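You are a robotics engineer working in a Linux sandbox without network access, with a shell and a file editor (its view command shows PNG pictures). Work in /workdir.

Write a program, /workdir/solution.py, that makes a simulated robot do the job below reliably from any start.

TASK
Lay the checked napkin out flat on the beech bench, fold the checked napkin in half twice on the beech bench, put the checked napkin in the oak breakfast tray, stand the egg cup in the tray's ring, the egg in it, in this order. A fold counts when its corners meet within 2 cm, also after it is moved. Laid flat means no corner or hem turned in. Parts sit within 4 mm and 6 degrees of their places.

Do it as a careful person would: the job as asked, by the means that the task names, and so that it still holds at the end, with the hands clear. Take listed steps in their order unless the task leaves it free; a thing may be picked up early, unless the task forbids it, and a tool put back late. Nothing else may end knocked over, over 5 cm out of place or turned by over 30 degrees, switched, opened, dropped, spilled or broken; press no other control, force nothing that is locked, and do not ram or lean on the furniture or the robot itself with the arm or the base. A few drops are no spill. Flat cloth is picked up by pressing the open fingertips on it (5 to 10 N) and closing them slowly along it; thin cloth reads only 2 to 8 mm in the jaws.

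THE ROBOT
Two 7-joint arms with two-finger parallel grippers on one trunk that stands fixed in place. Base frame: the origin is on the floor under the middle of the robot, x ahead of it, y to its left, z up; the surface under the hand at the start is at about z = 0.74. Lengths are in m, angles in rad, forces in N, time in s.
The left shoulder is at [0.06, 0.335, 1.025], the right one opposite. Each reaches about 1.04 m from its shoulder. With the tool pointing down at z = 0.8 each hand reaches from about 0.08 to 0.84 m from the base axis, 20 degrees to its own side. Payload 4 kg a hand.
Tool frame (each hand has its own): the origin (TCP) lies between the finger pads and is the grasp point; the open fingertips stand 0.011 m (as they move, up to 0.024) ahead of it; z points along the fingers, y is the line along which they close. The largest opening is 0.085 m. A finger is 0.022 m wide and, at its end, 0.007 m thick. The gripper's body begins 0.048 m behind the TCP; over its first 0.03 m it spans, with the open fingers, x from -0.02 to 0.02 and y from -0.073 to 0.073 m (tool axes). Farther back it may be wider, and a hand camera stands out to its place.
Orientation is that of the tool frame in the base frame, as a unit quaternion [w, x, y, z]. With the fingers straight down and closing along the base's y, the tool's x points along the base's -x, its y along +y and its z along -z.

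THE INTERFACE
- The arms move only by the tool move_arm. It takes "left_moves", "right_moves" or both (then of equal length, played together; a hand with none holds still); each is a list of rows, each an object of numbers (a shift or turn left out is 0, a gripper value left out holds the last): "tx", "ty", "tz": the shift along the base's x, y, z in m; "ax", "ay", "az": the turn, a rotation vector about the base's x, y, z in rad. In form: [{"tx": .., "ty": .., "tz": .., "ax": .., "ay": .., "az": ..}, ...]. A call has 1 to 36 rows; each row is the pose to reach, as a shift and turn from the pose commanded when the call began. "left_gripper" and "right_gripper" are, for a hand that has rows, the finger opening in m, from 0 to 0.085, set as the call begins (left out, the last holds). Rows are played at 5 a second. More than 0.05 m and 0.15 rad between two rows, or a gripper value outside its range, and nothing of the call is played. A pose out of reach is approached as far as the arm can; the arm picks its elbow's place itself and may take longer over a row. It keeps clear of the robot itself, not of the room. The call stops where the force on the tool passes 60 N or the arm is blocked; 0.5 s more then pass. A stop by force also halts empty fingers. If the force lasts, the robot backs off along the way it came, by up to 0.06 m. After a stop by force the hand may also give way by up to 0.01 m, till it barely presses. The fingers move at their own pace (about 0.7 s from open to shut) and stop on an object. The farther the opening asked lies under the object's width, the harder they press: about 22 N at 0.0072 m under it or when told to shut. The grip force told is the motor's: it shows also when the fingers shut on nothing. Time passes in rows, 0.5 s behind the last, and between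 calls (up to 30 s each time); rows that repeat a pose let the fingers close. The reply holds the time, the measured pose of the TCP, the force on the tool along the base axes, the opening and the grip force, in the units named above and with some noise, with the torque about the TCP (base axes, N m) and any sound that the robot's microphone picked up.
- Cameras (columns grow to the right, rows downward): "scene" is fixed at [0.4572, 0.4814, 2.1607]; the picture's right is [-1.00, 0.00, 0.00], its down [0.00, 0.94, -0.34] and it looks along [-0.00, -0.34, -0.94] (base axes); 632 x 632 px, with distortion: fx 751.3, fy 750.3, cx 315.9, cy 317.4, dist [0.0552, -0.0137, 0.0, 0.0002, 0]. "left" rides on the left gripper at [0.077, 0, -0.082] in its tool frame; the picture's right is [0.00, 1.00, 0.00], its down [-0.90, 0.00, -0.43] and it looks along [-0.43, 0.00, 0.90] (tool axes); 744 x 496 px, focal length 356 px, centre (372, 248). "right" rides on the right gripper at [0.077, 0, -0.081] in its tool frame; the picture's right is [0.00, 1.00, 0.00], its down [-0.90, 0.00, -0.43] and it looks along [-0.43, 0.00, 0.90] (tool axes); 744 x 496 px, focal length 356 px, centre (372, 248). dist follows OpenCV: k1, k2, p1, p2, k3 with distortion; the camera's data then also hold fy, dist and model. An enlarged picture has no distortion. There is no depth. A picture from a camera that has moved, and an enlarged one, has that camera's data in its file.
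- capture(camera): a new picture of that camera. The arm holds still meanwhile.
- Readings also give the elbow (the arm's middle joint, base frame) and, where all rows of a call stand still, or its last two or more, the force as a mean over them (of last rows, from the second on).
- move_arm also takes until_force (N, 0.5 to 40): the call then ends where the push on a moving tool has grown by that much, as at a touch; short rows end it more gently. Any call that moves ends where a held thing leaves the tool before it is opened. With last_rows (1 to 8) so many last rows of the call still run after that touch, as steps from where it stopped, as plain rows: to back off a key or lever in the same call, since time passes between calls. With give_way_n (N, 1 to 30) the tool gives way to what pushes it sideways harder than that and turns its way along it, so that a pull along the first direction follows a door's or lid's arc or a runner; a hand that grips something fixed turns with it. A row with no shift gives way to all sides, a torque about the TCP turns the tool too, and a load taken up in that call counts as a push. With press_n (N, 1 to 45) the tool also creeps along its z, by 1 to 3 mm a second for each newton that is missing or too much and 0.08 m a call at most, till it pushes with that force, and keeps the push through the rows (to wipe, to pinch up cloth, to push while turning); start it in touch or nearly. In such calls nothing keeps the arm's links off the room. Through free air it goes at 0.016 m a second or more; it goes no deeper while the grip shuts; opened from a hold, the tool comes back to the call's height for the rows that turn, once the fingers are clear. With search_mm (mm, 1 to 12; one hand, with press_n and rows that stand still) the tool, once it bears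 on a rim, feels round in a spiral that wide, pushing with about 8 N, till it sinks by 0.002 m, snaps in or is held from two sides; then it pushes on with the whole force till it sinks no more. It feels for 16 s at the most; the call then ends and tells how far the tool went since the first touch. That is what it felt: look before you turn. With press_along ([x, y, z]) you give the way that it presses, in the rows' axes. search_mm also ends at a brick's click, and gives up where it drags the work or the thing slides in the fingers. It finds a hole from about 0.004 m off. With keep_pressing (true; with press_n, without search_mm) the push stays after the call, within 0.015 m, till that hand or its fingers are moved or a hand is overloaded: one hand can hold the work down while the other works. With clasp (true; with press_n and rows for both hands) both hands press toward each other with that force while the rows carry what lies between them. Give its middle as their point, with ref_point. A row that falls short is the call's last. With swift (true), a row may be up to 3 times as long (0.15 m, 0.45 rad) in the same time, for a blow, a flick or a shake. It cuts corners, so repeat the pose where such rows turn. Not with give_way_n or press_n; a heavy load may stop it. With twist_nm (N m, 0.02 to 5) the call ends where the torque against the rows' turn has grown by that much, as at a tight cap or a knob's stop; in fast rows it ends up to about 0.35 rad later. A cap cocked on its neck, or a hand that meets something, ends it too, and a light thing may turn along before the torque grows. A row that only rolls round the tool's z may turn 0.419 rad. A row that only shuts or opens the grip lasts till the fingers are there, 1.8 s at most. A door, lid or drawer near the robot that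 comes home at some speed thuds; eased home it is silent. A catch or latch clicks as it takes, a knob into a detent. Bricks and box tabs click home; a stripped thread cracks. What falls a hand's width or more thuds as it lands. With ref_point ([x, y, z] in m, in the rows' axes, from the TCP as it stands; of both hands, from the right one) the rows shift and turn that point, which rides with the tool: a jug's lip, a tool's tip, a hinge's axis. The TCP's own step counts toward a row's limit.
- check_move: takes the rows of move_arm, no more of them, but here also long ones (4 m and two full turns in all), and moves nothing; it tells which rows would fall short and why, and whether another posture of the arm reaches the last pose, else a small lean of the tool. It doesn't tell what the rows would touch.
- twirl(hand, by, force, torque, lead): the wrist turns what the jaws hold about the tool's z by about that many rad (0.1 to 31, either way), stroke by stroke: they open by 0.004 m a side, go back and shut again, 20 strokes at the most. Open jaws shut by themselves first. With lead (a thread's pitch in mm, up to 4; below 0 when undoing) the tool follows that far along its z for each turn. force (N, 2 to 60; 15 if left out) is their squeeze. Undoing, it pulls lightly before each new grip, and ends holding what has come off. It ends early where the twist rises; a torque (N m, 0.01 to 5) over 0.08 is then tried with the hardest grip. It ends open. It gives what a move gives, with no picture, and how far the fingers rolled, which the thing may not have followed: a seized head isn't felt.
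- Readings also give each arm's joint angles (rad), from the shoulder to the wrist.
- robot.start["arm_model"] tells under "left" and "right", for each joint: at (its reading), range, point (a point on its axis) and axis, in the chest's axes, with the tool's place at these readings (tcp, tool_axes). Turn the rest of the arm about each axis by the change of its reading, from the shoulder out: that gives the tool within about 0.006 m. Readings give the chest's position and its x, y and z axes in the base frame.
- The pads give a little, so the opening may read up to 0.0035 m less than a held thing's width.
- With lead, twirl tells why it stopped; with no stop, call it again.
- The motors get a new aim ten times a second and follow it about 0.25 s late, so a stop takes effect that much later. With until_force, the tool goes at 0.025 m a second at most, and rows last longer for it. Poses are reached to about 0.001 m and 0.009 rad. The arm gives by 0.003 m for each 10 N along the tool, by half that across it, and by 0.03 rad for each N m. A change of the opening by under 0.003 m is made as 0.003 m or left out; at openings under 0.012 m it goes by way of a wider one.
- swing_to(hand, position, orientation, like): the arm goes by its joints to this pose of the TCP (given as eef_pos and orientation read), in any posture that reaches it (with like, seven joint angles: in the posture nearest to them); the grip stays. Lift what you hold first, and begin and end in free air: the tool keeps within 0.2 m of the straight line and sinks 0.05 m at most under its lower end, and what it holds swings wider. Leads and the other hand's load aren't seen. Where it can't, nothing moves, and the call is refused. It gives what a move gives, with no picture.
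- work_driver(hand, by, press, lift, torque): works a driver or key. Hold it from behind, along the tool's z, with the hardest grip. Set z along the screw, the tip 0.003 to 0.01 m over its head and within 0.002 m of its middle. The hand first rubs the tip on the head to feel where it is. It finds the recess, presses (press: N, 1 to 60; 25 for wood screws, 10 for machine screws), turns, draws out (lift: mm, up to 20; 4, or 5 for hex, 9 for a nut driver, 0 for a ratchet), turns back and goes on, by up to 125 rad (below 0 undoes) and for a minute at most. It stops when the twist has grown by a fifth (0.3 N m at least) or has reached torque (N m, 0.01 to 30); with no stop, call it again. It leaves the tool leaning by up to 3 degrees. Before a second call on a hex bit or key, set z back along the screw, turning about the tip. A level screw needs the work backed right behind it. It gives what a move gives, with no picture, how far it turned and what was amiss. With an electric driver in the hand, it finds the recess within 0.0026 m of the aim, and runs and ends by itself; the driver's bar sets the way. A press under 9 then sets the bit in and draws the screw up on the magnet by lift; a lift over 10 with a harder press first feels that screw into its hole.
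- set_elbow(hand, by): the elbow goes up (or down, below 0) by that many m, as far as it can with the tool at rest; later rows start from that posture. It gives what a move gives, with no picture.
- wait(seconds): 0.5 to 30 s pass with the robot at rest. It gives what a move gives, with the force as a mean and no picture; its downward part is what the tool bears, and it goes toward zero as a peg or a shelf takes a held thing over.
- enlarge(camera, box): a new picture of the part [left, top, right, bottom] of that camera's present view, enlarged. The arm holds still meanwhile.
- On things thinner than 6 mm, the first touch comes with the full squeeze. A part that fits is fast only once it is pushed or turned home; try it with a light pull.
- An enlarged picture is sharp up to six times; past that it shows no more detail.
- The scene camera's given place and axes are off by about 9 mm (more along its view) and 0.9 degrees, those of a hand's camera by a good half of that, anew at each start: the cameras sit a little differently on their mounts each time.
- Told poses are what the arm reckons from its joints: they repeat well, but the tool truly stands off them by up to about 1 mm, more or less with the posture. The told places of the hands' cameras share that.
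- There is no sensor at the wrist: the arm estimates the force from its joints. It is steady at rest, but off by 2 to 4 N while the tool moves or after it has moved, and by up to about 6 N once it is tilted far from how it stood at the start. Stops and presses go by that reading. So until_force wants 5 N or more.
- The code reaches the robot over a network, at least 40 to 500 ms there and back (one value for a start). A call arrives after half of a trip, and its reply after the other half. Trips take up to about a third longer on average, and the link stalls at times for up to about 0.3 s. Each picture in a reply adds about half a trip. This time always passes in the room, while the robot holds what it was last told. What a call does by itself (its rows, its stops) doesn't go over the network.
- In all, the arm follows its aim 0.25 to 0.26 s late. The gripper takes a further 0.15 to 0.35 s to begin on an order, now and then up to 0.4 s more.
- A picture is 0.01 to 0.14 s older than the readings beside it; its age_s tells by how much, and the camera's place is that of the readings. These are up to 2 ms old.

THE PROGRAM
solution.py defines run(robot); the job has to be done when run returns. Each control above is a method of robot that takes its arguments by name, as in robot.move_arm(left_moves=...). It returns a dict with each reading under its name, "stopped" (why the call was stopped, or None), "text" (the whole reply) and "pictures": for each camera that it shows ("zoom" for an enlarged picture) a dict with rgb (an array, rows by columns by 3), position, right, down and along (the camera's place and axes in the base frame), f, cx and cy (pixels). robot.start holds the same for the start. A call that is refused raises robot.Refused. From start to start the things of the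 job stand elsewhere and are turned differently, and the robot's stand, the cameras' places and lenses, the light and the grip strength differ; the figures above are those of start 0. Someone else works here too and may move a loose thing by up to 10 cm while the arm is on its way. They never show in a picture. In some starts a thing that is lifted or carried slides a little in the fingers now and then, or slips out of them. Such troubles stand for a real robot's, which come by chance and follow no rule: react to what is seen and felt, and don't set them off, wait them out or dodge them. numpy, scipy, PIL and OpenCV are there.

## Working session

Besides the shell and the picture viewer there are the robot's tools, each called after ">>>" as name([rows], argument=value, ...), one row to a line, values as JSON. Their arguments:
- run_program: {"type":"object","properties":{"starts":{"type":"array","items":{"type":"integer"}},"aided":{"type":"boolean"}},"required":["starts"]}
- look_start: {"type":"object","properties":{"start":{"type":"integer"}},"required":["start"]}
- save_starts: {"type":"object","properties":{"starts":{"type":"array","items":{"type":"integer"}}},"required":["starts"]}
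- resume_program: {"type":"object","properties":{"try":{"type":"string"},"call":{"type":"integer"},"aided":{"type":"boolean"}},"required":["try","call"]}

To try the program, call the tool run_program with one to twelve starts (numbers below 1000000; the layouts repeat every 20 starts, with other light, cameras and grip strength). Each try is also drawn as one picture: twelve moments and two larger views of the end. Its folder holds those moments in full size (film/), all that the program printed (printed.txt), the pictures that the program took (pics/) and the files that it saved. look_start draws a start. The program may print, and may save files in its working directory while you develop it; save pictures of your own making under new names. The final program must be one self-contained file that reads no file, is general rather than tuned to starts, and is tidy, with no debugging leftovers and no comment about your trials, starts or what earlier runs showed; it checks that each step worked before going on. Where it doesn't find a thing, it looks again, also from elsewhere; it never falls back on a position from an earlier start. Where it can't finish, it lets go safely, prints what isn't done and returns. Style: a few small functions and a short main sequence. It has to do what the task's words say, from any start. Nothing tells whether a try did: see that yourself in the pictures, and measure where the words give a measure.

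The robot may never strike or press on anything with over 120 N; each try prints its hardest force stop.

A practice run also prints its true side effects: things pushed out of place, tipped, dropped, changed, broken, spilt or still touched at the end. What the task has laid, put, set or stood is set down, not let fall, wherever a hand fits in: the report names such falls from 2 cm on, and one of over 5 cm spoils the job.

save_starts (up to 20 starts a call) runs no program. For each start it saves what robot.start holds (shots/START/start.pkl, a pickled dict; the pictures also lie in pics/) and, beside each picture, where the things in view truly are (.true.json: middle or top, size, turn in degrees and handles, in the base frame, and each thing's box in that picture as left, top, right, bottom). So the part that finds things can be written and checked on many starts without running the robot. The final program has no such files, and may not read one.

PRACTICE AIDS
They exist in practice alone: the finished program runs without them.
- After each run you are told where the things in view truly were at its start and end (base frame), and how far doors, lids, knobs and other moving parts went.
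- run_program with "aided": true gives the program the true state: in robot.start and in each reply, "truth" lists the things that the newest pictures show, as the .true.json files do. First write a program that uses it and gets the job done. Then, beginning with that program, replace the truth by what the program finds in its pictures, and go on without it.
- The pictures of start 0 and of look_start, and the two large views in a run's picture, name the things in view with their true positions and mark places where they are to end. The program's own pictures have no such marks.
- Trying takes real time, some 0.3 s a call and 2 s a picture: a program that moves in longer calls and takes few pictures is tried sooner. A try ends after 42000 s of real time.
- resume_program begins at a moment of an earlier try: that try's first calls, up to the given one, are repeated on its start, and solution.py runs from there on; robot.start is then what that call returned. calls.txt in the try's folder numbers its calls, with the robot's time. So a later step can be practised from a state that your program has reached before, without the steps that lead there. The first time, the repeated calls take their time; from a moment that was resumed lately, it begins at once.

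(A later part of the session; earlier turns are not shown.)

```bash
cd /workdir; cat dev/p3_napkin.py
```

```text
# ---------------------------------------------------------------- the bench

def locate(arms, name, size, step, guess, hand):
    """Find the tray or the board, looking from other places where the first picture doesn't show it well."""
    seen = Frame(np.array(guess), 0.0, 0.0)
    for shift in ((0, 0), None, (0, 0.2), (0, -0.2), (0.2, 0), (0, 0.45), (0, -0.45)):
        xy = seen.xy if shift is None else np.add(guess, shift)
        seen = find_rectangle(arms.look_at(xy, 0.44, hand), size, xy, 0.42, step)
        if seen.match > 0.6:
            return seen
    raise Trouble(f'the {name} is not in sight')


class Site:
    """The tray, the board, and the free place between them where the napkin is spread."""

    def __init__(self, arms):
        self.tray = locate(arms, 'tray', TRAY, 0.07, (0.45, 0.36), 'left')
        self.board = locate(arms, 'egg board', BOARD, -0.05, (0.42, -0.26), 'right')
        tray, board = rectangle(TRAY, self.tray), rectangle(BOARD, self.board)
        self.y = (tray[:, 1].min() - RIM + board[:, 1].max()) / 2
        self.near = max(0.32, tray[:, 0].min() - 0.01)
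        self.middle = np.array([self.near + NAPKIN / 2, self.y])
        self.past_board = board[:, 0].max()

    def room(self, xy):
        """The least distance from a point to the tray and the board."""
        return -max(depth_in(TRAY + 2 * RIM, self.tray, xy), depth_in(BOARD, self.board, xy))

    def napkin_place(self):
        return self.tray.xy + 0.038 * unit(self.tray.turn)


# ---------------------------------------------------------------- handling cloth

# Ways of laying down what two hands hold: distance still to go, height, and lean of the fingers along the way.
TRIANGLE = [(0.34, 0.356, 0), (0.32, 0.296, 0), (0.05, 0.036, 0), (0, 0.012, 0)]
CURTAIN = np.array([(0.43, 0.39, -0.75), (0.425, 0.36, -0.75), (0.35, 0.315, -0.6), (0.09, 0.065, -0.1), (0.02, 0.02, 0)])
HALVES = np.array([(0.27, 0.215, 0), (0.27, 0.176, 0), (0.18, 0.141, -0.1), (0.085, 0.086, -0.2), (0.005, 0.016, -0.4), (0, 0.006, -0.4)])
SHORT = np.array([(0.205, 0.225, 0), (0.205, 0.176, 0), (0.155, 0.143, -0.1), (0.075, 0.078, -0.2), (0.005, 0.016, -0.4), (0, 0.006, -0.4)])


def survey(arms, site, guess, height=0.46):
    """The whole napkin, in one picture if it can be had."""
    cloth = None
    for xy in (guess, None, site.middle, site.middle + (0.15, -0.35), site.tray.xy):
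        if xy is None and cloth is None:
            continue
        pic = arms.look_at(cloth.centre if xy is None else xy, height)
        wide = see_napkin(pic, site.middle, 0.7, 0.003)
        cloth = wide and see_napkin(pic, wide.centre, 0.36)
        if cloth and (cloth.whole or xy is None):
            return cloth
        height = 0.48
    if cloth is None:
        raise Trouble('the napkin is not in sight')
    return cloth


def spot(hand, xy, heading, period=2 * np.pi):
    """A pose just over the cloth, with both fingertips equally high."""
    heading = easy(hand, xy, heading, period)
    return leaned(hand, pose(xy, 0.004, heading), unit(heading))


def can_pinch(site, hand, p):
    tips = p[:2] + np.outer([-0.027, 0.027], left_of(unit(p[3])))
    return reaches(hand, p) and norm(p[4:]) < 0.5 and min(map(site.room, tips)) > 0.018


def close_look(arms, spots):
    """Bring the open hands over their spots; gives the napkin as each of them sees it from there."""
    arms.travel({h: raised(spots[h], 0.11) if h in spots else arms.aim[h] for h in HANDS})
    views = {h: see_napkin(arms.look(h), p[:2], 0.13) for h, p in spots.items()}
    if not all(views.values()):
        raise Trouble('the napkin is not where it was')
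    return views


def shut(arms, hands, opening, toward=None):
    """Shut the jaws slowly while they press on the cloth.

    With `toward` (a direction for each hand), the finger on that side stays where it is and the other comes to it.
    """
    arms.still(hands, 4, press_n=9)
    for share in (2 / 3, 1 / 3, 0):
        arms.play({h: [moved(arms.aim[h], s * opening * toward[h]) for s in (1 / 12, 1 / 6)] if toward else [arms.aim[h]] for h in hands},
                  share * opening, press_n=9)


def pinch(arms, spots, opening, toward=None):
    """Gather the cloth between the fingertips and lift it a little."""
    arms.travel({h: raised(p, 0.03) for h, p in spots.items()}, opening)
    arms.go(spots)
    shut(arms, spots, opening, toward)
    arms.lift(spots, 0.03, 0.0, 0.015)
    if not all(map(arms.holds, spots)):
        raise Trouble('a pinch took no cloth')


def unpinch(arms, opening, outward):
    """Open the jaws while they press, which draws the gathered cloth flat again, each hand going its way outward."""
    arms.still(HANDS, 4, press_n=6)
    for share in (1 / 2, 1):
        arms.play({h: [moved(arms.aim[h], s * opening * outward[h]) for s in (0, 1 / 8, 1 / 4)] for h in HANDS}, share * opening, press_n=6)
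    arms.lift(HANDS, 0.05)


def drape(arms, end, way, path, span=None):
    """Lift what both hands hold, turn it across `way`, and lay it down so that the held edge comes to `end`."""
    start = dict(arms.aim)
    line, middle = start['left'][:2] - start['right'][:2], (start['left'][:2] + start['right'][:2]) / 2
    turn = wrap(bearing(left_of(way)) - bearing(line), 0, np.pi)
    top, (_, peak, tilt) = end - path[0][0] * way, path[0]
    rising = [(0, 0.3), (0, 0.9), (0.1, 1)] if span is None else [(0.1, 0.37), (0.4, 0.66), (0.7, 0.85)]
    steps = [(middle + s * (top - middle), up * peak, s * tilt, s) for s, up in rising]
    steps += [(end - ahead * way, height, lean, 1) for ahead, height, lean in path]

    def poses(hand):
        splay = start[hand][4:] @ along(line) if norm(line) < 0.22 else 0
        for xy, height, lean, share in steps:
            across = unit(bearing(line) + share * turn)
            half = (norm(line) + share * ((span or norm(line)) - norm(line))) / 2
            yield pose(xy + SIDE[hand] * half * across, height, start[hand][3] + share * turn, lean * way + splay * across)
    arms.go({h: list(poses(h))[:4] for h in HANDS}, step=0.04, rest=3)
    if not all(map(arms.holds, HANDS)):
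        raise Trouble('the napkin slipped')
    arms.go({h: list(poses(h))[4:] for h in HANDS}, step=0.03)


def release(arms, hands):
    arms.still(hands, 1, 0.04)
    arms.lift(hands, 0.05)


def set_down(arms, site):
    """Bring whatever the hands still hold of the napkin down to the free place, and let go."""
    holding = [h for h in HANDS if arms.holds(h)]
    idle = [h for h in HANDS if h not in holding]
    if idle:
        arms.lift(idle, 0.05, OPEN)
        arms.travel({h: parked(h) for h in idle})
    if holding and max(arms.aim[h][2] for h in holding) < BENCH + 0.045:
        arms.go({h: pose(arms.aim[h], 0.012, arms.aim[h][3], arms.aim[h][4:]) for h in holding})
    elif holding:
        shift = site.middle - np.mean([arms.aim[h][:2] for h in holding], 0)
        arms.go({h: [raised(arms.aim[h], 0.06), pose(arms.aim[h][:2] + shift, arms.aim[h][2] - BENCH + 0.06, arms.aim[h][3]),
                     pose(arms.aim[h][:2] + shift + (0.1, 0), 0.03, arms.aim[h][3])] for h in holding})
    if holding:
        release(arms, holding)


# ---------------------------------------------------------------- spreading the napkin

def corner_spot(tip):
    inward = along(tip.back + tip.ahead)
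    return spot('right', tip.xy + 0.037 * inward, bearing(inward), np.pi), bearing(-inward)


def open_out(arms, site, cloth):
    """Hang the napkin by a corner, draw it out on the bench, take it near its tail too, and lay it out as a triangle."""
    tips = [t for t in cloth.tips if can_pinch(site, 'right', corner_spot(t)[0])]
    if not tips:
        return fetch(arms, site, cloth)
    p, outward = corner_spot(max(tips, key=lambda t: cloth.promise(t) - 6 * norm(t.xy - (site.near, site.y))))
    arms.travel({'left': parked('left'), 'right': raised(p, 0.11)})
    pinch(arms, {'right': p}, 0.045)
    heading = min((-np.pi / 2, np.pi / 2), key=lambda a: abs(wrap(a + np.pi / 2 - p[3] + outward)))
    x, y = site.past_board + 0.145, min(site.y + 0.115, 0.1)
    arms.go({'right': [raised(p, 0.16), pose((x, y), 0.5, heading, (0.4, 0.45))]}, rest=2)
    arms.go({'right': [pose((x, y - 0.06), 0.43, heading, (0.3, 0.35)), pose((x + 0.02, y - 0.5), 0.06, heading)]}, step=0.04)
    pinch(arms, {'left': tail_spot(arms, (x - 0.03, y - 0.08))}, 0.05)
    span = norm(arms.aim['left'][:2] - arms.aim['right'][:2]) - 0.005
    drape(arms, np.array([site.near + 0.355, site.y - 0.115]), unit(0), TRIANGLE, span)
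    release(arms, HANDS)


def tail_spot(arms, near):
    """A spot on the far edge of the drawn-out napkin, a hand's width from its tail."""
    arms.travel({'left': above(near, 0.32)})
    view = see_napkin(arms.look('left'), near, 0.25)
    if view is None or not arms.holds('right'):
        raise Trouble('the napkin slipped')
    i = np.argmax(norm(view.edge - arms.aim['right'][:2])) - 105
    edge = view.piece(i - 20, i + 21)
    way = along(edge[-1] - edge[0])
    return spot('left', edge.mean(0) + 0.003 * left_of(way), bearing(way), np.pi)


def fetch(arms, site, cloth):
    """Draw the napkin by its body to the free place, where its corners can be had."""
    inside = cloth.top.xy(np.argwhere(shrink(cloth.mask, 15))[::200])
    options = [(h, spot(h, xy, 0, np.pi)) for h in HANDS for xy in inside]
    options = [(h, p) for h, p in options if can_pinch(site, h, p) or reaches(h, p) and depth_in(TRAY, site.tray, p[:2]) > 0.06]
    if not options:
        raise Trouble('the napkin is out of reach')
    hand, p = max(options, key=lambda o: site.room(o[1][:2]) - 2 * norm(o[1][:2] - cloth.centre) - norm(o[1][4:]))
    arms.travel({h: raised(p, 0.11) if h == hand else parked(h) for h in HANDS})
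    arms.go({hand: raised(p, 0.04)}, 0.06)
    arms.go({hand: p}, until_force=8)
    pinch(arms, {hand: arms.aim[hand]}, 0.06)
    arms.lift([hand], 0.25, step=0.045)
    set_down(arms, site)


Hold = namedtuple('Hold', 'spots way shift full merit')


V = dict(pinch='across', end='press', bare=0.007, roll=0.25)
NIP = 0.032                     # opening of the jaws for the pinch at a corner


def hem_holds(site, cloth):
    """The ways in which both hands can take a hem near its ends."""
    for hem in cloth.hems():
        length = norm(hem.ends[1] - hem.ends[0])
        a, b, turn = {'across': (0.013, 0.028, 0), 'diag': (0.0215, 0.0215, np.pi / 4), 'along': (0.028, 0.013, np.pi / 2)}[V['pinch']]
        places = [(xy + a * sense * way + b * left_of(way), bearing(sense * way) - sense * turn + np.pi * (length < 0.27), left_of(way))
                  for xy, way, sense in zip(hem.ends, hem.ways, (hem.sense, -hem.sense))]
        for side in (1, -1):
            (left, _, inward), (right, _, _) = places[::side]
            line = left - right
            spots = {h: spot(h, xy, heading, 2 * np.pi if turn < 1 else np.pi) for h, (xy, heading, _) in zip(HANDS, places[::side])}
            if line[1] > 0.01 and all(can_pinch(site, h, p) for h, p in spots.items()):
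                full = length > 0.335
                yield Hold(spots, np.sign(inward @ left_of(line)), side * max(0, NAPKIN - length) / 2, full,
                           hem.clean + 2 * full + 10 * min(length, 0.36) + line[1])


def hang_flat(arms, site, hold):
    """Lift the napkin by a hem and lay it down like a curtain, the same face up."""
    pinch(arms, hold.spots, NIP)
    span = norm(hold.spots['left'][:2] - hold.spots['right'][:2]) - {'across': 0.003, 'diag': 0.024, 'along': 0.032}[V['pinch']]
    way = np.array([hold.way, 0])
    drape(arms, site.middle + (NAPKIN / 2 - 0.03) * way + (0, hold.shift), way, CURTAIN * [1, 1, hold.way < 0], span)
    jaws = {h: left_of(unit(arms.aim[h][3])) for h in HANDS}
    outward = {h: jaws[h] * np.sign(jaws[h] @ (way + (0, SIDE[h]))) for h in HANDS}
    ends = {h: pose(arms.aim[h][:2] + 0.02 * way, 0.003, arms.aim[h][3]) for h in HANDS}
    if V['end'] == 'press':
        arms.go({h: [raised(moved(p, 0.012 * way), 0.012), moved(p, 0.012 * (way - outward[h]))] for h, p in ends.items()}, step=0.015)
        unpinch(arms, NIP + 0.008, outward)
    else:
        arms.go({h: p + np.r_[0, 0, 0.007, 0, 0.6 * outward[h]] for h, p in ends.items()})
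        arms.still(HANDS, 1, 0.014)
        arms.go({h: raised(moved(arms.aim[h], -0.03 * outward[h]), 0.035) for h in HANDS}, step=0.015)


def smoothing_strokes(site, cloth):
    """For a napkin that lies nearly flat: strokes that bring its two worst corners to where they belong.

    Each first goes inward, which rolls out a hem that is turned under, and then outward, which draws the cloth flat.
    """
    tips = cloth.four_tips()
    if not tips or cloth.area < 0.85 * NAPKIN ** 2:
        return None
    a, b, c, d = max((tips, tips[2:] + tips[:2]), key=lambda t: t[2].match + t[3].match + 20 * norm(t[2].xy - t[3].xy))
    if min(c.match, d.match) < 0.55 or norm(c.xy - d.xy) < 0.965 * NAPKIN:
        return None
    way = along(d.xy - c.xy)
    strokes = {}
    for hand, (tip, mate, sideways) in zip(HANDS, sorted([(a, d, -way), (b, c, way)], key=lambda t: -t[0].xy[1])):
        inward = np.array([sideways, -left_of(way)])
        corner = mate.xy + NAPKIN * left_of(way)
        lack = inward @ (tip.xy - corner)
        start = tip.xy + (0.008, 0.008) @ inward
        turn = start + np.clip(2.4 * (lack - 0.003), 0, 0.055) @ inward
        end = corner + (0.005, 0.005) @ inward
        strokes[hand] = [spot(hand, xy, bearing(way), np.pi) for xy in (start, turn, end)]
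        if norm(lack) > 0.075 or min(site.room(start), site.room(end)) < 0.014:
            return None
    return strokes


def smooth(arms, strokes):
    arms.travel({h: raised(s[0], 0.03) for h, s in strokes.items()}, 0.0)
    arms.go({h: s[0] for h, s in strokes.items()})
    arms.still(strokes, 3, press_n=4)
    arms.go({h: [moved(arms.aim[h], p - s[0]) for p in (s[1], s[1], s[2])] for h, s in strokes.items()}, step=0.012, press_n=4)
    arms.lift(strokes, 0.05)


def lies_flat(cloth):
    tips = cloth.four_tips()
    if not tips or min(t.match for t in tips) < 0.55:
        return False
    xy = np.array([t.xy for t in tips])
    return (abs(norm(xy - np.roll(xy, 1, 0)) / NAPKIN - 1).max() < 0.03 and abs(norm(xy[0] - xy[2]) - norm(xy[1] - xy[3])) < 0.014
            and min(cloth.hem_match(a, b) for a, b in zip(tips, tips[1:] + tips[:1])) > 0.3)


def spread(arms, site, cloth, steps):
    """One more step toward a flat napkin; `steps` names those before it, and this one is added."""
    strokes = smoothing_strokes(site, cloth)
    hold = max(hem_holds(site, cloth), key=lambda h: h.merit, default=None)
    hung = [step for step in steps if step != 'smooth']
    if strokes and steps[-2:] != ['smooth'] * 2:
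        steps.append('smooth')
        smooth(arms, strokes)
    elif hold and (hold.full or hung[-2:] != ['part hem'] * 2) and (len(hung) < 5 or 'corner' in hung[-5:]):
        steps.append('hem' if hold.full else 'part hem')
        hang_flat(arms, site, hold)
    else:
        steps.append('corner')
        open_out(arms, site, cloth)


# ---------------------------------------------------------------- folding the napkin

GATHER = 0.039                  # opening of the jaws for the pinch that starts a fold
INSET = 0.016                   # from an edge to the middle of a finger that pinches it


def edge_near(view, xy, inward):
    """The point of the outline that lies from xy along `inward`."""
    edge = view.edge[norm(view.edge - xy) < 0.032]
    if not len(edge):
        raise Trouble('an edge is not where it was')
    return xy + np.median((edge - xy) @ inward) * inward


def middle_spots(arms, site, cloth, edges):
    """Spots at two opposite edges, on the line between the stripes that halves them; the jaws shut along the edges."""
    spots, reds, ways = {}, {}, {h: along(b.xy - a.xy) for h, (a, b) in edges.items()}
    near = norm(edges['left'][0].xy - edges['right'][1].xy) < 0.25
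    for hand, (a, b) in edges.items():
        way, middle = ways[hand], (a.xy + b.xy) / 2
        spots[hand] = spot(hand, middle + INSET * left_of(way), bearing(-left_of(way)), np.pi * (1 + near))
        reds[hand] = cloth.stripe_phase(middle, way) * way
        if not can_pinch(site, hand, spots[hand]):
            raise Trouble('the napkin lies out of reach')
    to_red = CHECK / 4 * np.sign((reds['left'] + reds['right']) @ way) * way
    spots = {h: moved(p, reds[h] - to_red) + np.r_[0, 0, 0, 0, 0.06 * near * left_of(ways[h])] for h, p in spots.items()}
    for hand, view in close_look(arms, spots).items():
        way, inward = ways[hand], left_of(ways[hand])
        xy = edge_near(view, spots[hand][:2], inward)
        spots[hand][:2] = xy + view.stripe_phase(xy + to_red, way) * way + INSET * inward
    return spots


def fold_once(arms, site, cloth):
    """Lift the flat napkin by the middles of its near and far hems and lay it down doubled, the fold to the left."""
    near_left, near_right, far_right, far_left = cloth.four_tips()
    near, far = HANDS if site.y > 0 else HANDS[::-1]
    pinch(arms, middle_spots(arms, site, cloth, {near: (near_left, near_right), far: (far_right, far_left)}), GATHER)
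    drape(arms, site.middle + (0, 0.12), unit(np.pi / 2), HALVES)
    release(arms, HANDS)


def bare_lower_hem(arms, fold, hem, inward):
    """Slide the upper layer back with the left hand till the lower hem shows. Gives the middle of that hem."""
    upper = pose(fold[:2] - 0.06 * inward, 0.007, fold[3], -0.3 * inward)
    arms.go({'left': raised(upper, 0.03), 'right': raised(moved(hem, -0.035 * inward), 0.06)})
    arms.go({'left': upper}, GATHER)
    arms.still(['left'], 3, press_n=4)
    bare = -0.002
    for _ in range(4):
        arms.go({'left': moved(arms.aim['left'], (V['bare'] - bare + 0.001) * inward)}, step=0.005, press_n=4, keep_pressing=True)
        view = see_napkin(arms.look('right'), hem[:2], 0.11)
        if view is None:
            raise Trouble('the napkin is not where it was')
        xy = edge_near(view, hem[:2], inward)
        bare = wrap(view.stripe_phase(xy + 0.03 * inward, inward, (-0.03, 0.03)) + 0.03 - HEM - CHECK / 4, 0.0055, CHECK / 2)
        print('bare', round(bare * 1000, 1), 'edge', round(((xy - hem[:2]) @ inward + INSET) * 1000, 1), end=' ')
        if bare > V['bare'] - 0.002:
            return xy
    raise Trouble('the lower hem does not show')


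def fold_again(arms, site, cloth):
    """Lift the doubled napkin by the middles of its fold and of its hems, and lay it down doubled again.

    A pinch at the open side would take only the upper layer. So the right hand leans, to press on the lower one alone.
    """
    near_left, near_right, far_right, far_left = cloth.four_tips()
    spots = middle_spots(arms, site, cloth, {'left': (far_left, near_left), 'right': (near_right, far_right)})
    fold, hem = spots['left'], spots['right']
    inward = along(fold[:2] - hem[:2])
    K0 = K()
    hem = pose(bare_lower_hem(arms, fold, hem, inward) + 0.013 * inward, 0.004 + 0.011 * V['roll'], hem[3], V['roll'] * inward)
    arms.go({'right': [raised(hem, 0.02), hem]}, GATHER, step=0.025)
    arms.still(['right'], 4, press_n=9, keep_pressing=True)
    arms.go({'left': [raised(arms.aim['left'], 0.025), raised(fold, 0.025), fold]})
    shut(arms, HANDS, GATHER)
    arms.lift(HANDS, 0.02, 0.0, 0.015)
    zoom(); print('\n   up', str(((K() - K0)[:, :2] * 1000).round().astype(int).tolist()).replace(', ', ' '), [arms.opening(h) for h in HANDS])
    if not all(map(arms.holds, HANDS)) or arms.opening('right') < 0.0023:
        arms.go({'left': fold, 'right': hem})
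        unpinch(arms, GATHER + 0.004, {h: 0 * inward for h in HANDS})
        raise Trouble('the pinch took one layer only')
    drape(arms, np.array([site.near + 0.06, site.y + 0.04]), unit(np.pi), HALVES * [1, 1, 0])
    holds = dict(arms.aim)
    release(arms, HANDS)
    return holds


def lies_folded(cloth, size, slack):
    """Whether the napkin fills a rectangle of this size, with at most `slack` sticking out."""
    box = cloth.box()
    sides = norm(box[[3, 1]] - box[0])
    excess = sides - size
    return cloth.whole and excess.max() < slack and excess.min() > -0.03 and cloth.area > 0.9 * sides.prod()
```

```bash
cd /workdir; cat dev/p4_egg.py; cat dev/log.py; cat dev/x7.py; cat dev/x10.py; cat dev/sv.py; cat dev/last.sh; cat dev/m.py
```

```text
# ---------------------------------------------------------------- the egg cup and the egg

CLEAR = 0.072                   # height over the bench at which a carried thing's foot clears the egg
SEEN = 0.8                      # match from which a circle is believed
IN_CUP = TRAY_FLOOR + 0.02      # height of the egg's foot in the cup


def floor_at(site, xy):
    return BOARD[2] if depth_in(BOARD, site.board, xy) > -0.003 else TRAY_FLOOR if depth_in(TRAY, site.tray, xy) > 0 else BENCH


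def search(arms, site, thing, guess):
    """Roughly where a round thing stands; where it is not near the guess, the rest of the bench is looked over."""
    for xy in (guess, site.board.xy, site.middle, site.tray.xy, site.board.xy + (0.2, 0), site.board.xy + (0, -0.15)):
        seen = find_circle(arms.look_at(xy, 0.24), thing, xy, 0.2, floor_at(site, xy))
        if seen.match > SEEN:
            return seen.xy
    raise Trouble(f'the {thing.name} is not in sight')


def standing_back(p):
    """The pose from which the camera looks nearly straight down on what is under p."""
    return moved(p, -(0.055 + 0.04 * norm(p[4:])) * unit(p[3]))


def stance(hand, xy, lean):
    """A pose over xy with this lean, from which the hand can look and go down; None if it has none."""
    for heading in bearing(xy - shoulder(hand)[:2]) + SIDE[hand] * np.array([0, -0.5, 0.5, -1, 1, -1.5]):
        p = pose(xy, CLEAR + 0.028, heading, lean * unit(heading))
        if all(reaches(hand, q, 0.012) for q in (p, raised(p, -CLEAR), standing_back(p))):
            return p


def carrier(start, goal):
    """The hand that can carry a thing upright from start to goal with the least lean, and that lean."""
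    for lean in np.arange(0, 0.8, 0.03):
        for hand in HANDS:
            if all(stance(hand, xy, lean) is not None for xy in (start, goal)):
                return hand, lean
    raise Trouble('no hand reaches both places')


def sight(arms, hand, p, thing, floor):
    """Where a round thing near p stands, as seen from straight above."""
    for _ in range(3):
        arms.travel({hand: standing_back(p)}, None)
        seen = find_circle(arms.look(hand), thing, p[:2], 0.11, floor)
        if seen.match < SEEN:
            break
        if norm(seen.xy - p[:2]) < 0.015:
            return seen.xy
        p = np.r_[seen.xy, p[2:]]
    raise Trouble(f'the {thing.name} is not where it was')


def grasp(arms, site, hand, p, thing):
    """Take the thing near p and lift it; gives the height of the fingertips over its foot."""
    arms.travel({h: standing_back(p) if h == hand else parked(h) for h in HANDS})
    xy = sight(arms, hand, p, thing, floor_at(site, p[:2]))
    floor, hold, width = floor_at(site, xy), thing.hold + 0.011 * norm(p[4:]), 2 * thing.radius
    low = np.r_[xy, floor + hold, p[3:]]
    if not reaches(hand, low):
        raise Trouble(f'the {thing.name} was moved')
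    arms.go({hand: np.r_[xy, p[2:]]}, width + 0.021, rest=2)
    arms.go({hand: low}, until_force=9)
    seen = find_circle(arms.look(hand), thing, xy, 0.03, floor)
    if norm(arms.aim[hand][:3] - low[:3]) > 0.005 or seen.match < 0.4 or norm(seen.xy - xy) > 0.007:
        raise Trouble(f'the {thing.name} is not between the fingers')
    arms.go({hand: low}, width + 0.008)
    arms.still([hand], 3, width - 0.008)
    arms.go({hand: [raised(low, 0.02), raised(low, BENCH + CLEAR - floor)]}, step=0.02)
    if not arms.holds(hand):
        raise Trouble(f'the {thing.name} is not in the hand')
    return hold


def lower(arms, hand, xy, height):
    """Lower the held thing at xy until it is borne. Gives how far over that height the fingertips then stand."""
    low = np.r_[xy, height, arms.aim[hand][3:]]
    arms.go({hand: [np.r_[xy, arms.aim[hand][2:]], raised(low, 0.028)]}, step=0.02, rest=2)
    arms.go({hand: raised(low, -0.01)}, step=0.003, until_force=5)
    return arms.aim[hand][2] - height


def let_go(arms, hand):
    width = arms.opening(hand)
    for more in (0.004, 0.018):
        arms.still([hand], 2, min(OPEN, width + more))
    arms.lift([hand], 0.08)


def set_aside(arms, site):
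    """Bring the hands up, and stand what one of them holds at the free place. Gives that place, if one did."""
    arms.go({h: raised(p, max(0, BENCH + 0.1 - p[2])) for h, p in arms.aim.items()}, step=0.025)
    xy = site.middle - (0.08, 0)
    for hand in filter(arms.holds, HANDS):
        arms.travel({hand: np.r_[xy, arms.aim[hand][2:]]}, None)
        lower(arms, hand, xy, BENCH + 0.02)
        let_go(arms, hand)
        return xy


def stand_in(arms, site, thing, holder, goal, foot, known=None):
    """Stand the thing in its holder near goal. Gives where the hand let go of it.

    `known` is such a place for the holder itself; it is truer than sight as long as the two agree.
    """
    start = site.board.xy
    for _ in range(6):
        try:
            start = search(arms, site, thing, start)
            hand, lean = carrier(start, goal)
            hold = grasp(arms, site, hand, stance(hand, start, lean), thing)
            over = stance(hand, goal, lean)
            goal = sight(arms, hand, over, holder, TRAY_FLOOR)
            if not arms.holds(hand):
                raise Trouble(f'the {thing.name} slipped')
            xy = known if known is not None and norm(known - goal) < 0.004 else goal
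            if lower(arms, hand, xy, foot + hold) > thing.early:
                raise Trouble(f'the {thing.name} is borne too high')
            placed, start = arms.aim[hand][:2], goal
            let_go(arms, hand)
            if norm(sight(arms, hand, np.r_[goal, over[2:]], thing, foot) - goal) > 0.006:
                raise Trouble(f'the {thing.name} does not sit in the {holder.name}')
            return placed
        except Trouble as trouble:
            print(f'placing the {thing.name}:', trouble)
            aside = set_aside(arms, site)
            start = start if aside is None else aside
    raise Trouble(f'the {thing.name} would not go into the {holder.name}')


# ================= DEV
import time, json, pickle, traceback
class Logged:
    def __init__(s, robot, limit=400):
        s.r = robot; s.start = robot.start; s.Refused = robot.Refused; s.n = 0; s.t0 = time.time(); s.log = open('log.txt', 'w'); s.limit = limit; s.held = False
        s.truth = {t['name'] + ('' if 'centre' in t else ' top'): t for t in robot.start.get('truth') or []}; s.t = robot.start['time_s']; s.tb = s.t
    def __getattr__(s, name):
        def call(**k):
            if s.t - s.tb > s.limit: raise SystemError('time limit')
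            r = getattr(s.r, name)(**k); s.n += 1; s.t = r.get('time_s') or s.t
            extra = [l for l in r['text'].split('\n') if not l.startswith(('left_', 'right_', 'chest', 'time_s', 'left joints', 'right joints', 'stopped in'))]
            fr = [f.name for f in traceback.extract_stack()[:-1] if f.filename.endswith('solution.py') and f.name not in ('play', 'run', 'wrapped')]
            args = {a: (len(v) if isinstance(v, list) and a.endswith('moves') else v) for a, v in k.items()}
            s.log.write(f"[{s.n}] {'>'.join(fr[-3:])} t={s.t} real={time.time()-s.t0:.0f} {args} {(r.get('stopped') or '')[:90]} " + ' | '.join(f"{h[0]} {r[h+'_eef_pos']} F{r[h+'_contact_force']} o{r[h+'_opening']} g{r[h+'_grip_force']} q7 {r[h+'_joint angles'][6]}" for h in HANDS if h+'_eef_pos' in r) + str(extra if 'left_eef_pos' in r and extra else '') + '\n')
            if 'left_eef_pos' in r and (extra or r.get('stopped') and 'seat' not in fr): print(f'  [{s.n}]', fr[-3:], (r.get('stopped') or '')[:70], extra)
            held = any(r.get(h + '_grip_force', 0) > 8 and r[h + '_opening'] > 0.03 for h in HANDS)
            for t in r.get('truth') or []:
                key = t['name'] + ('' if 'centre' in t else ' top'); old = s.truth.get(key); s.truth[key] = t
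                if t['name'] == 'checked napkin': s.log.write(f"      NAPKIN {(np.array(t['own_corners'])*1000).round().astype(int).tolist()} {t['lies_open']} {t['top_z']}\n")
                elif old and 'centre' in t and norm(np.subtract(old['centre'], t['centre'])) > 0.003 and not s.held and not held: print(f'  [{s.n}] MOVED', key, old['centre'], t['centre'], t.get('tilt'))
            s.log.flush(); s.held = held if 'left_eef_pos' in r else s.held
            return r
        return call
    def nap(s, tag=''):
        t = s.truth.get('checked napkin')
        if not t: print(f'[{s.n}] t={s.t}', tag); return
        K = np.array(t['own_corners']); D = norm(K[:, None] - K)
        sides = (norm(K - np.roll(K, 1, 0)) * 1000).round().astype(int).tolist()
        print(f'[{s.n}] t={s.t}', tag, (K * 1000).round().astype(int).tolist(), 'sides', sides, f'max {D.max()*1000:.0f}', t['lies_open'], t['top_z'])

def traced(name, after=None):
    f = globals()[name]
    def wrapped(*a, **k):
        if not after: print('  >', name)
        out = f(*a, **k)
        if after: after(out)
        return out
    globals()[name] = wrapped

def describe(c):
    tips = c.four_tips(); s = f'seen {c.area/NAPKIN**2:.2f}'
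    if tips and c.area > 0.85 * NAPKIN ** 2:
        xy = np.array([t.xy for t in tips]); s += f' m{min(t.match for t in tips):.2f} {(norm(xy-np.roll(xy,-1,0))*1000).round().astype(int).tolist()} h{min(c.hem_match(a,b) for a,b in zip(tips,tips[1:]+tips[:1])):.2f}'
    t = R.truth.get('checked napkin')
    if t and t['lies_open'] > 0.85: k = K(); s += f" | {t['lies_open']} {(norm(k - np.roll(k, 1, 0)) * 1000).round().astype(int).tolist()} {t['top_z']}"
    print(f'[{R.n}] t={R.t:.0f}', s.replace(', ', ' '), end=' ')

def begin(robot, limit=400):
    global R, START
    import os
    R = Logged(robot, limit); START = int(os.getcwd().split('start')[-1]) if 'start' in os.getcwd() else 0
    traced('survey', describe)
    for n in ('fetch',): traced(n)
    return R

def slot():
    import os
    for k in range(200):
        try: os.mkdir(f'/workdir/dev/lock/{k}'); return k
        except FileExistsError: pass

def resumed(robot, tray, board, limit=400):
    begin(robot, limit)
    r = R.wait(seconds=0.5)
    R.start = dict(r, pictures={h: R.capture(camera=h)['pictures'][h] for h in HANDS})
    site = Site.__new__(Site); it = iter([Frame(np.array(f[:2]), f[2], 1) for f in (tray, board)])
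    globals()['locate'], keep = (lambda *a: next(it)), locate
    arms = Arms(R); site.__init__(arms); globals()['locate'] = keep
    return arms, site

def K():
    if "checked napkin" not in R.truth: R.truth["checked napkin"] = dict(own_corners=np.zeros((4, 3)), lies_open=0, top_z=0)
    return np.array(R.truth['checked napkin']['own_corners'])

def rel(tag, arms=None):
    k = K(); m = k.mean(0)
    print(f'[{R.n}]', tag, (m * 1000).round().astype(int).tolist(), str(((k - m) * 1000).round().astype(int).tolist()).replace(', ', ' '), f'max {norm(k[:, None] - k).max()*1000:.0f}', R.truth['checked napkin']['lies_open'], R.truth['checked napkin']['top_z'], [arms.opening(h) for h in HANDS] if arms else '')

def zoom(hands=HANDS):
    for h in hands: R.enlarge(camera=h, box=[252, 190, 492, 380])

def tell(tag, arms, K0, hands=('right',)):
    zoom(hands); print(tag, str(((K() - K0)[:, :2] * 1000).round().astype(int).tolist()).replace(', ', ' '), [(arms.opening(h), arms.reply[h + '_grip_force']) for h in HANDS], R.truth['checked napkin']['top_z'])

def shut(arms, hand, p, o):
    arms.go({hand: [raised(p, 0.02), p]}, o); arms.still([hand], 4, press_n=9)
    if hand == 'right': zoom([hand])
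    for share in (2 / 3, 1 / 3, 0): arms.still([hand], 1, share * o, press_n=9)

def run(robot):
    arms, site = resumed(robot, (0.403, 0.373, -0.007), (0.309, -0.287, -0.147)); k = slot()
    v = {0: (0.06, 0.045, 0.015, 0.010, -0.03), 1: (0.06, 0.045, 0.015, 0.010, -0.03)}[k]; print('variant', k, v)
    depth, high, back, cover, roll = v
    cloth = see_napkin(arms.look('left'), (0.46, 0.03), 0.3)
    nl, nr, fr, fl = cloth.four_tips(); K0 = K()
    spots = middle_spots(arms, cloth, {'left': (fr, fl), 'right': (nl, nr)}, 0.016)
    O, P = spots['left'], spots['right']; inward = along(O[:2] - P[:2])
    mid = np.r_[O[:2] - depth * inward, O[2] + 0.002, O[3], -0.25 * inward]
    arms.go({'right': moved(arms.aim['right'], -0.04 * inward), 'left': raised(mid, 0.04)})
    shut(arms, 'left', mid, 0.029); a = arms.aim['left']
    arms.go({'left': raised(moved(a, back * inward), high)}, step=0.02); tell('peeled', arms, K0)
    q = np.r_[P[:2] + (cover - 0.011 - 0.016) * inward, P[2:4], roll * inward]
    arms.go({'right': raised(q, 0.04)}, GATHER); zoom(['right'])
    shut(arms, 'right', q, GATHER); arms.lift(['right'], 0.004); tell('lower', arms, K0)
    arms.go({'left': raised(moved(a, 0.005 * inward), 0.005)}, step=0.02); arms.still(['left'], 1, GATHER)
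    arms.go({'left': [raised(arms.aim['left'], 0.03), raised(O, 0.03)]}); tell('back', arms, K0, HANDS)
    shut(arms, 'left', O, GATHER)
    arms.lift(spots, 0.03, 0.0, 0.015); tell('up', arms, K0, HANDS)
    go = arms.go
    def told(*a, **kw):
        go(*a, **kw); arms.look('right'); rel('drape', arms); arms.go = go
    arms.go = told
    drape(arms, np.array([site.napkin_place()[0], site.y + 0.15]), unit(np.pi / 2), HALVES)
    arms.look_at(np.array([0.44, 0.1]), 0.22); rel('fold 2')

def retake(arms, holds, v):
    way = unit(np.pi); o = 0.036
    arms.travel({h: raised(p, 0.07) for h, p in holds.items()}); zoom()
    if v == 0:
        arms.go({h: raised(p, 0.03) for h, p in holds.items()}, o); arms.go({h: raised(p, -0.001) for h, p in holds.items()}, step=0.015)
        for g in (0.018, 0): arms.still(HANDS, 1, g)
    else:
        spots = {h: moved(p, 0.008 * way) - [0, 0, 0.001, 0, *(0.12 * way)] for h, p in holds.items()}
        arms.go({h: raised(p, 0.03) for h, p in spots.items()}, o); arms.go(spots, step=0.015)
        shut(arms, HANDS, o, {h: -way for h in HANDS})
    arms.lift(HANDS, 0.02, 0.0, 0.01); zoom(); rel(f'retaken {v}', arms)
    if not all(map(arms.holds, HANDS)): raise Trouble('missed')

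def spreadness(tag, cloth):
    k = K(); b = cloth.box(); s = norm(b[[3, 1]] - b[0])
    pairs = sorted(norm(k[:, None] - k)[np.triu_indices(4, 1)] * 1000)
    print(f'  {tag} box {(s * 1000).round()} fill {cloth.area / s.prod():.2f} at {b.mean(0).round(3)} pairs {np.round(pairs[:2] if pairs[-1] > 200 else pairs[-1:]).astype(int).tolist()}', str(((k - k.mean(0)) * 1000).round().astype(int).tolist()).replace(', ', ' '), R.truth['checked napkin']['top_z'])

def run(robot):
    arms = Arms(begin(robot, 370)); site = Site(arms)
    L = [80, 81, 82, 89, 90, 94, 87, 102, 114, 101, 110, 100]; k = L.index(START) if START in L else 0
    V['pinch'], V['end'] = [('across', 'press'), ('across', 'lean'), ('diag', 'press'), ('along', 'press')][k % 4]
    V['bare'], V['roll'] = [(0.007, 0.25), (0.009, 0.2), (0.006, 0.3)][k % 3]
    print('variant', *V.values())
    folds, steps, view, n = 0, [], (np.array([0.6, site.y - 0.3]), 0.46), k // 2
    try:
        while True:
            cloth = survey(arms, site, *view)
            if folds: spreadness(f'FOLD {folds}', cloth)
            try:
                if folds >= 2:
                    if norm(K()[:, None] - K()).max() > 0.07: return
                    n += 1; retake(arms, holds, n % 2); folds += 1
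                    if folds % 2:
                        ahead = -unit(site.tray.turn); end = site.napkin_place() + 0.072 * ahead; view = (site.napkin_place(), 0.24)
                        drape(arms, end, ahead, SHORT * [1, 1, 0] + [0, 0.006, 0])
                    else:
                        view = ((site.near + 0.14, site.y + 0.04), 0.24)
                        drape(arms, np.array([site.near + 0.06, site.y + 0.04]), unit(np.pi), HALVES * [1, 1, 0] + [0, 0.0, 0])
                    holds = dict(arms.aim); release(arms, HANDS)
                elif folds == 1 and lies_folded(cloth, (NAPKIN, NAPKIN / 2), 0.02) and cloth.four_tips():
                    holds = fold_again(arms, site, cloth); folds, view = 2, ((site.near + 0.14, site.y + 0.04), 0.24)
                elif lies_flat(cloth):
                    folds, view = 1, (site.middle + (0, 0.03), 0.36); fold_once(arms, site, cloth)
                else:
                    folds, view = 0, (site.middle, 0.46); spread(arms, site, cloth, steps); print('  ', steps[-1])
            except Trouble as trouble:
                print('TROUBLE', trouble); set_down(arms, site)
                if folds >= 2: return
    except (Trouble, SystemError) as e: print('END', e)
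"""sv.py cols half kind runs... : draw the pictures taken by function `kind` in these runs"""
import sys,re; sys.path.insert(0,'/workdir/dev')
from t1 import *
def shots(run,kind):
    fs=[f for f in sorted(glob.glob(f'/workdir/runs/{run}/pics/*.png')) if '/000_' not in f]
    L=open(f'/workdir/runs/{run}/log.txt').read().split('\n'); out=[]
    ms=[(re.match(r"\[(\d+)\] (\S*) .*'camera': '(\w+)'",l),i) for i,l in enumerate(L)]; ms=[(m,i) for m,i in ms if m]
    for (m,i),f in zip(ms,fs):
        if re.search(kind,m[2]): out.append((f,int(m[1]),np.array(eval(L[i+1].split('NAPKIN ')[1].split(']]')[0]+']]'))/1000 if 'NAPKIN' in L[i+1] else None))
    return out
if __name__=='__main__':
    cols,half,kind=int(sys.argv[1]),float(sys.argv[2]),sys.argv[3]; ims=[]; sl=eval('slice(%s)'%os.environ.get('N','99')); SZ=int(os.environ.get('SZ',300))
    for run in sys.argv[4:]:
        for f,n,K in shots(run,kind)[sl]:
            if 'scene' in f: continue
            p=cal(f); c=see_napkin(p,centre_of(p),half)
            if not c: continue
            im=draw(c,f"{run.replace('_start','s')} [{n}] {f[-12:-4]}",SZ)
            if K is not None:
                for j,k in enumerate(K): cv2.putText(im,str(j),tuple(int(SZ*(1-v/(2*half)))+d for v,d in zip((k[:2]-c.top.origin)[::-1],(-3,4))),0,0.4,(0,255,0),1)
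            ims.append(im)
    save(ims,'/tmp/a.png',cols)
#!/bin/bash
# montage of the last N pictures (zoom + right) of the newest run
D=$(ls -d runs/* | tail -1); P=$D/pics
python3 dev/m.py /tmp/a.png 3 ${2:-0.5} $(ls $P/*zoom.png | tail -${1:-8}) $(ls $P/*_left.png | tail -1)
import sys
from PIL import Image, ImageDraw
out=sys.argv[1]; cols=int(sys.argv[2]); sc=float(sys.argv[3]); fs=sys.argv[4:]
ims=[Image.open(f).convert('RGB') for f in fs]
w=max(i.width for i in ims); h=max(i.height for i in ims)
W=Image.new('RGB',(w*cols,h*((len(ims)+cols-1)//cols)))
for k,(i,f) in enumerate(zip(ims,fs)):
    ImageDraw.Draw(i).text((4,2),'/'.join(f.split('/')[-3:]).replace('/pics',''),fill=(255,255,0),font_size=int(14/sc))
    W.paste(i,((k%cols)*w,(k//cols)*h))
W.resize((int(W.width*sc),int(W.height*sc)),Image.LANCZOS).save(out)
```

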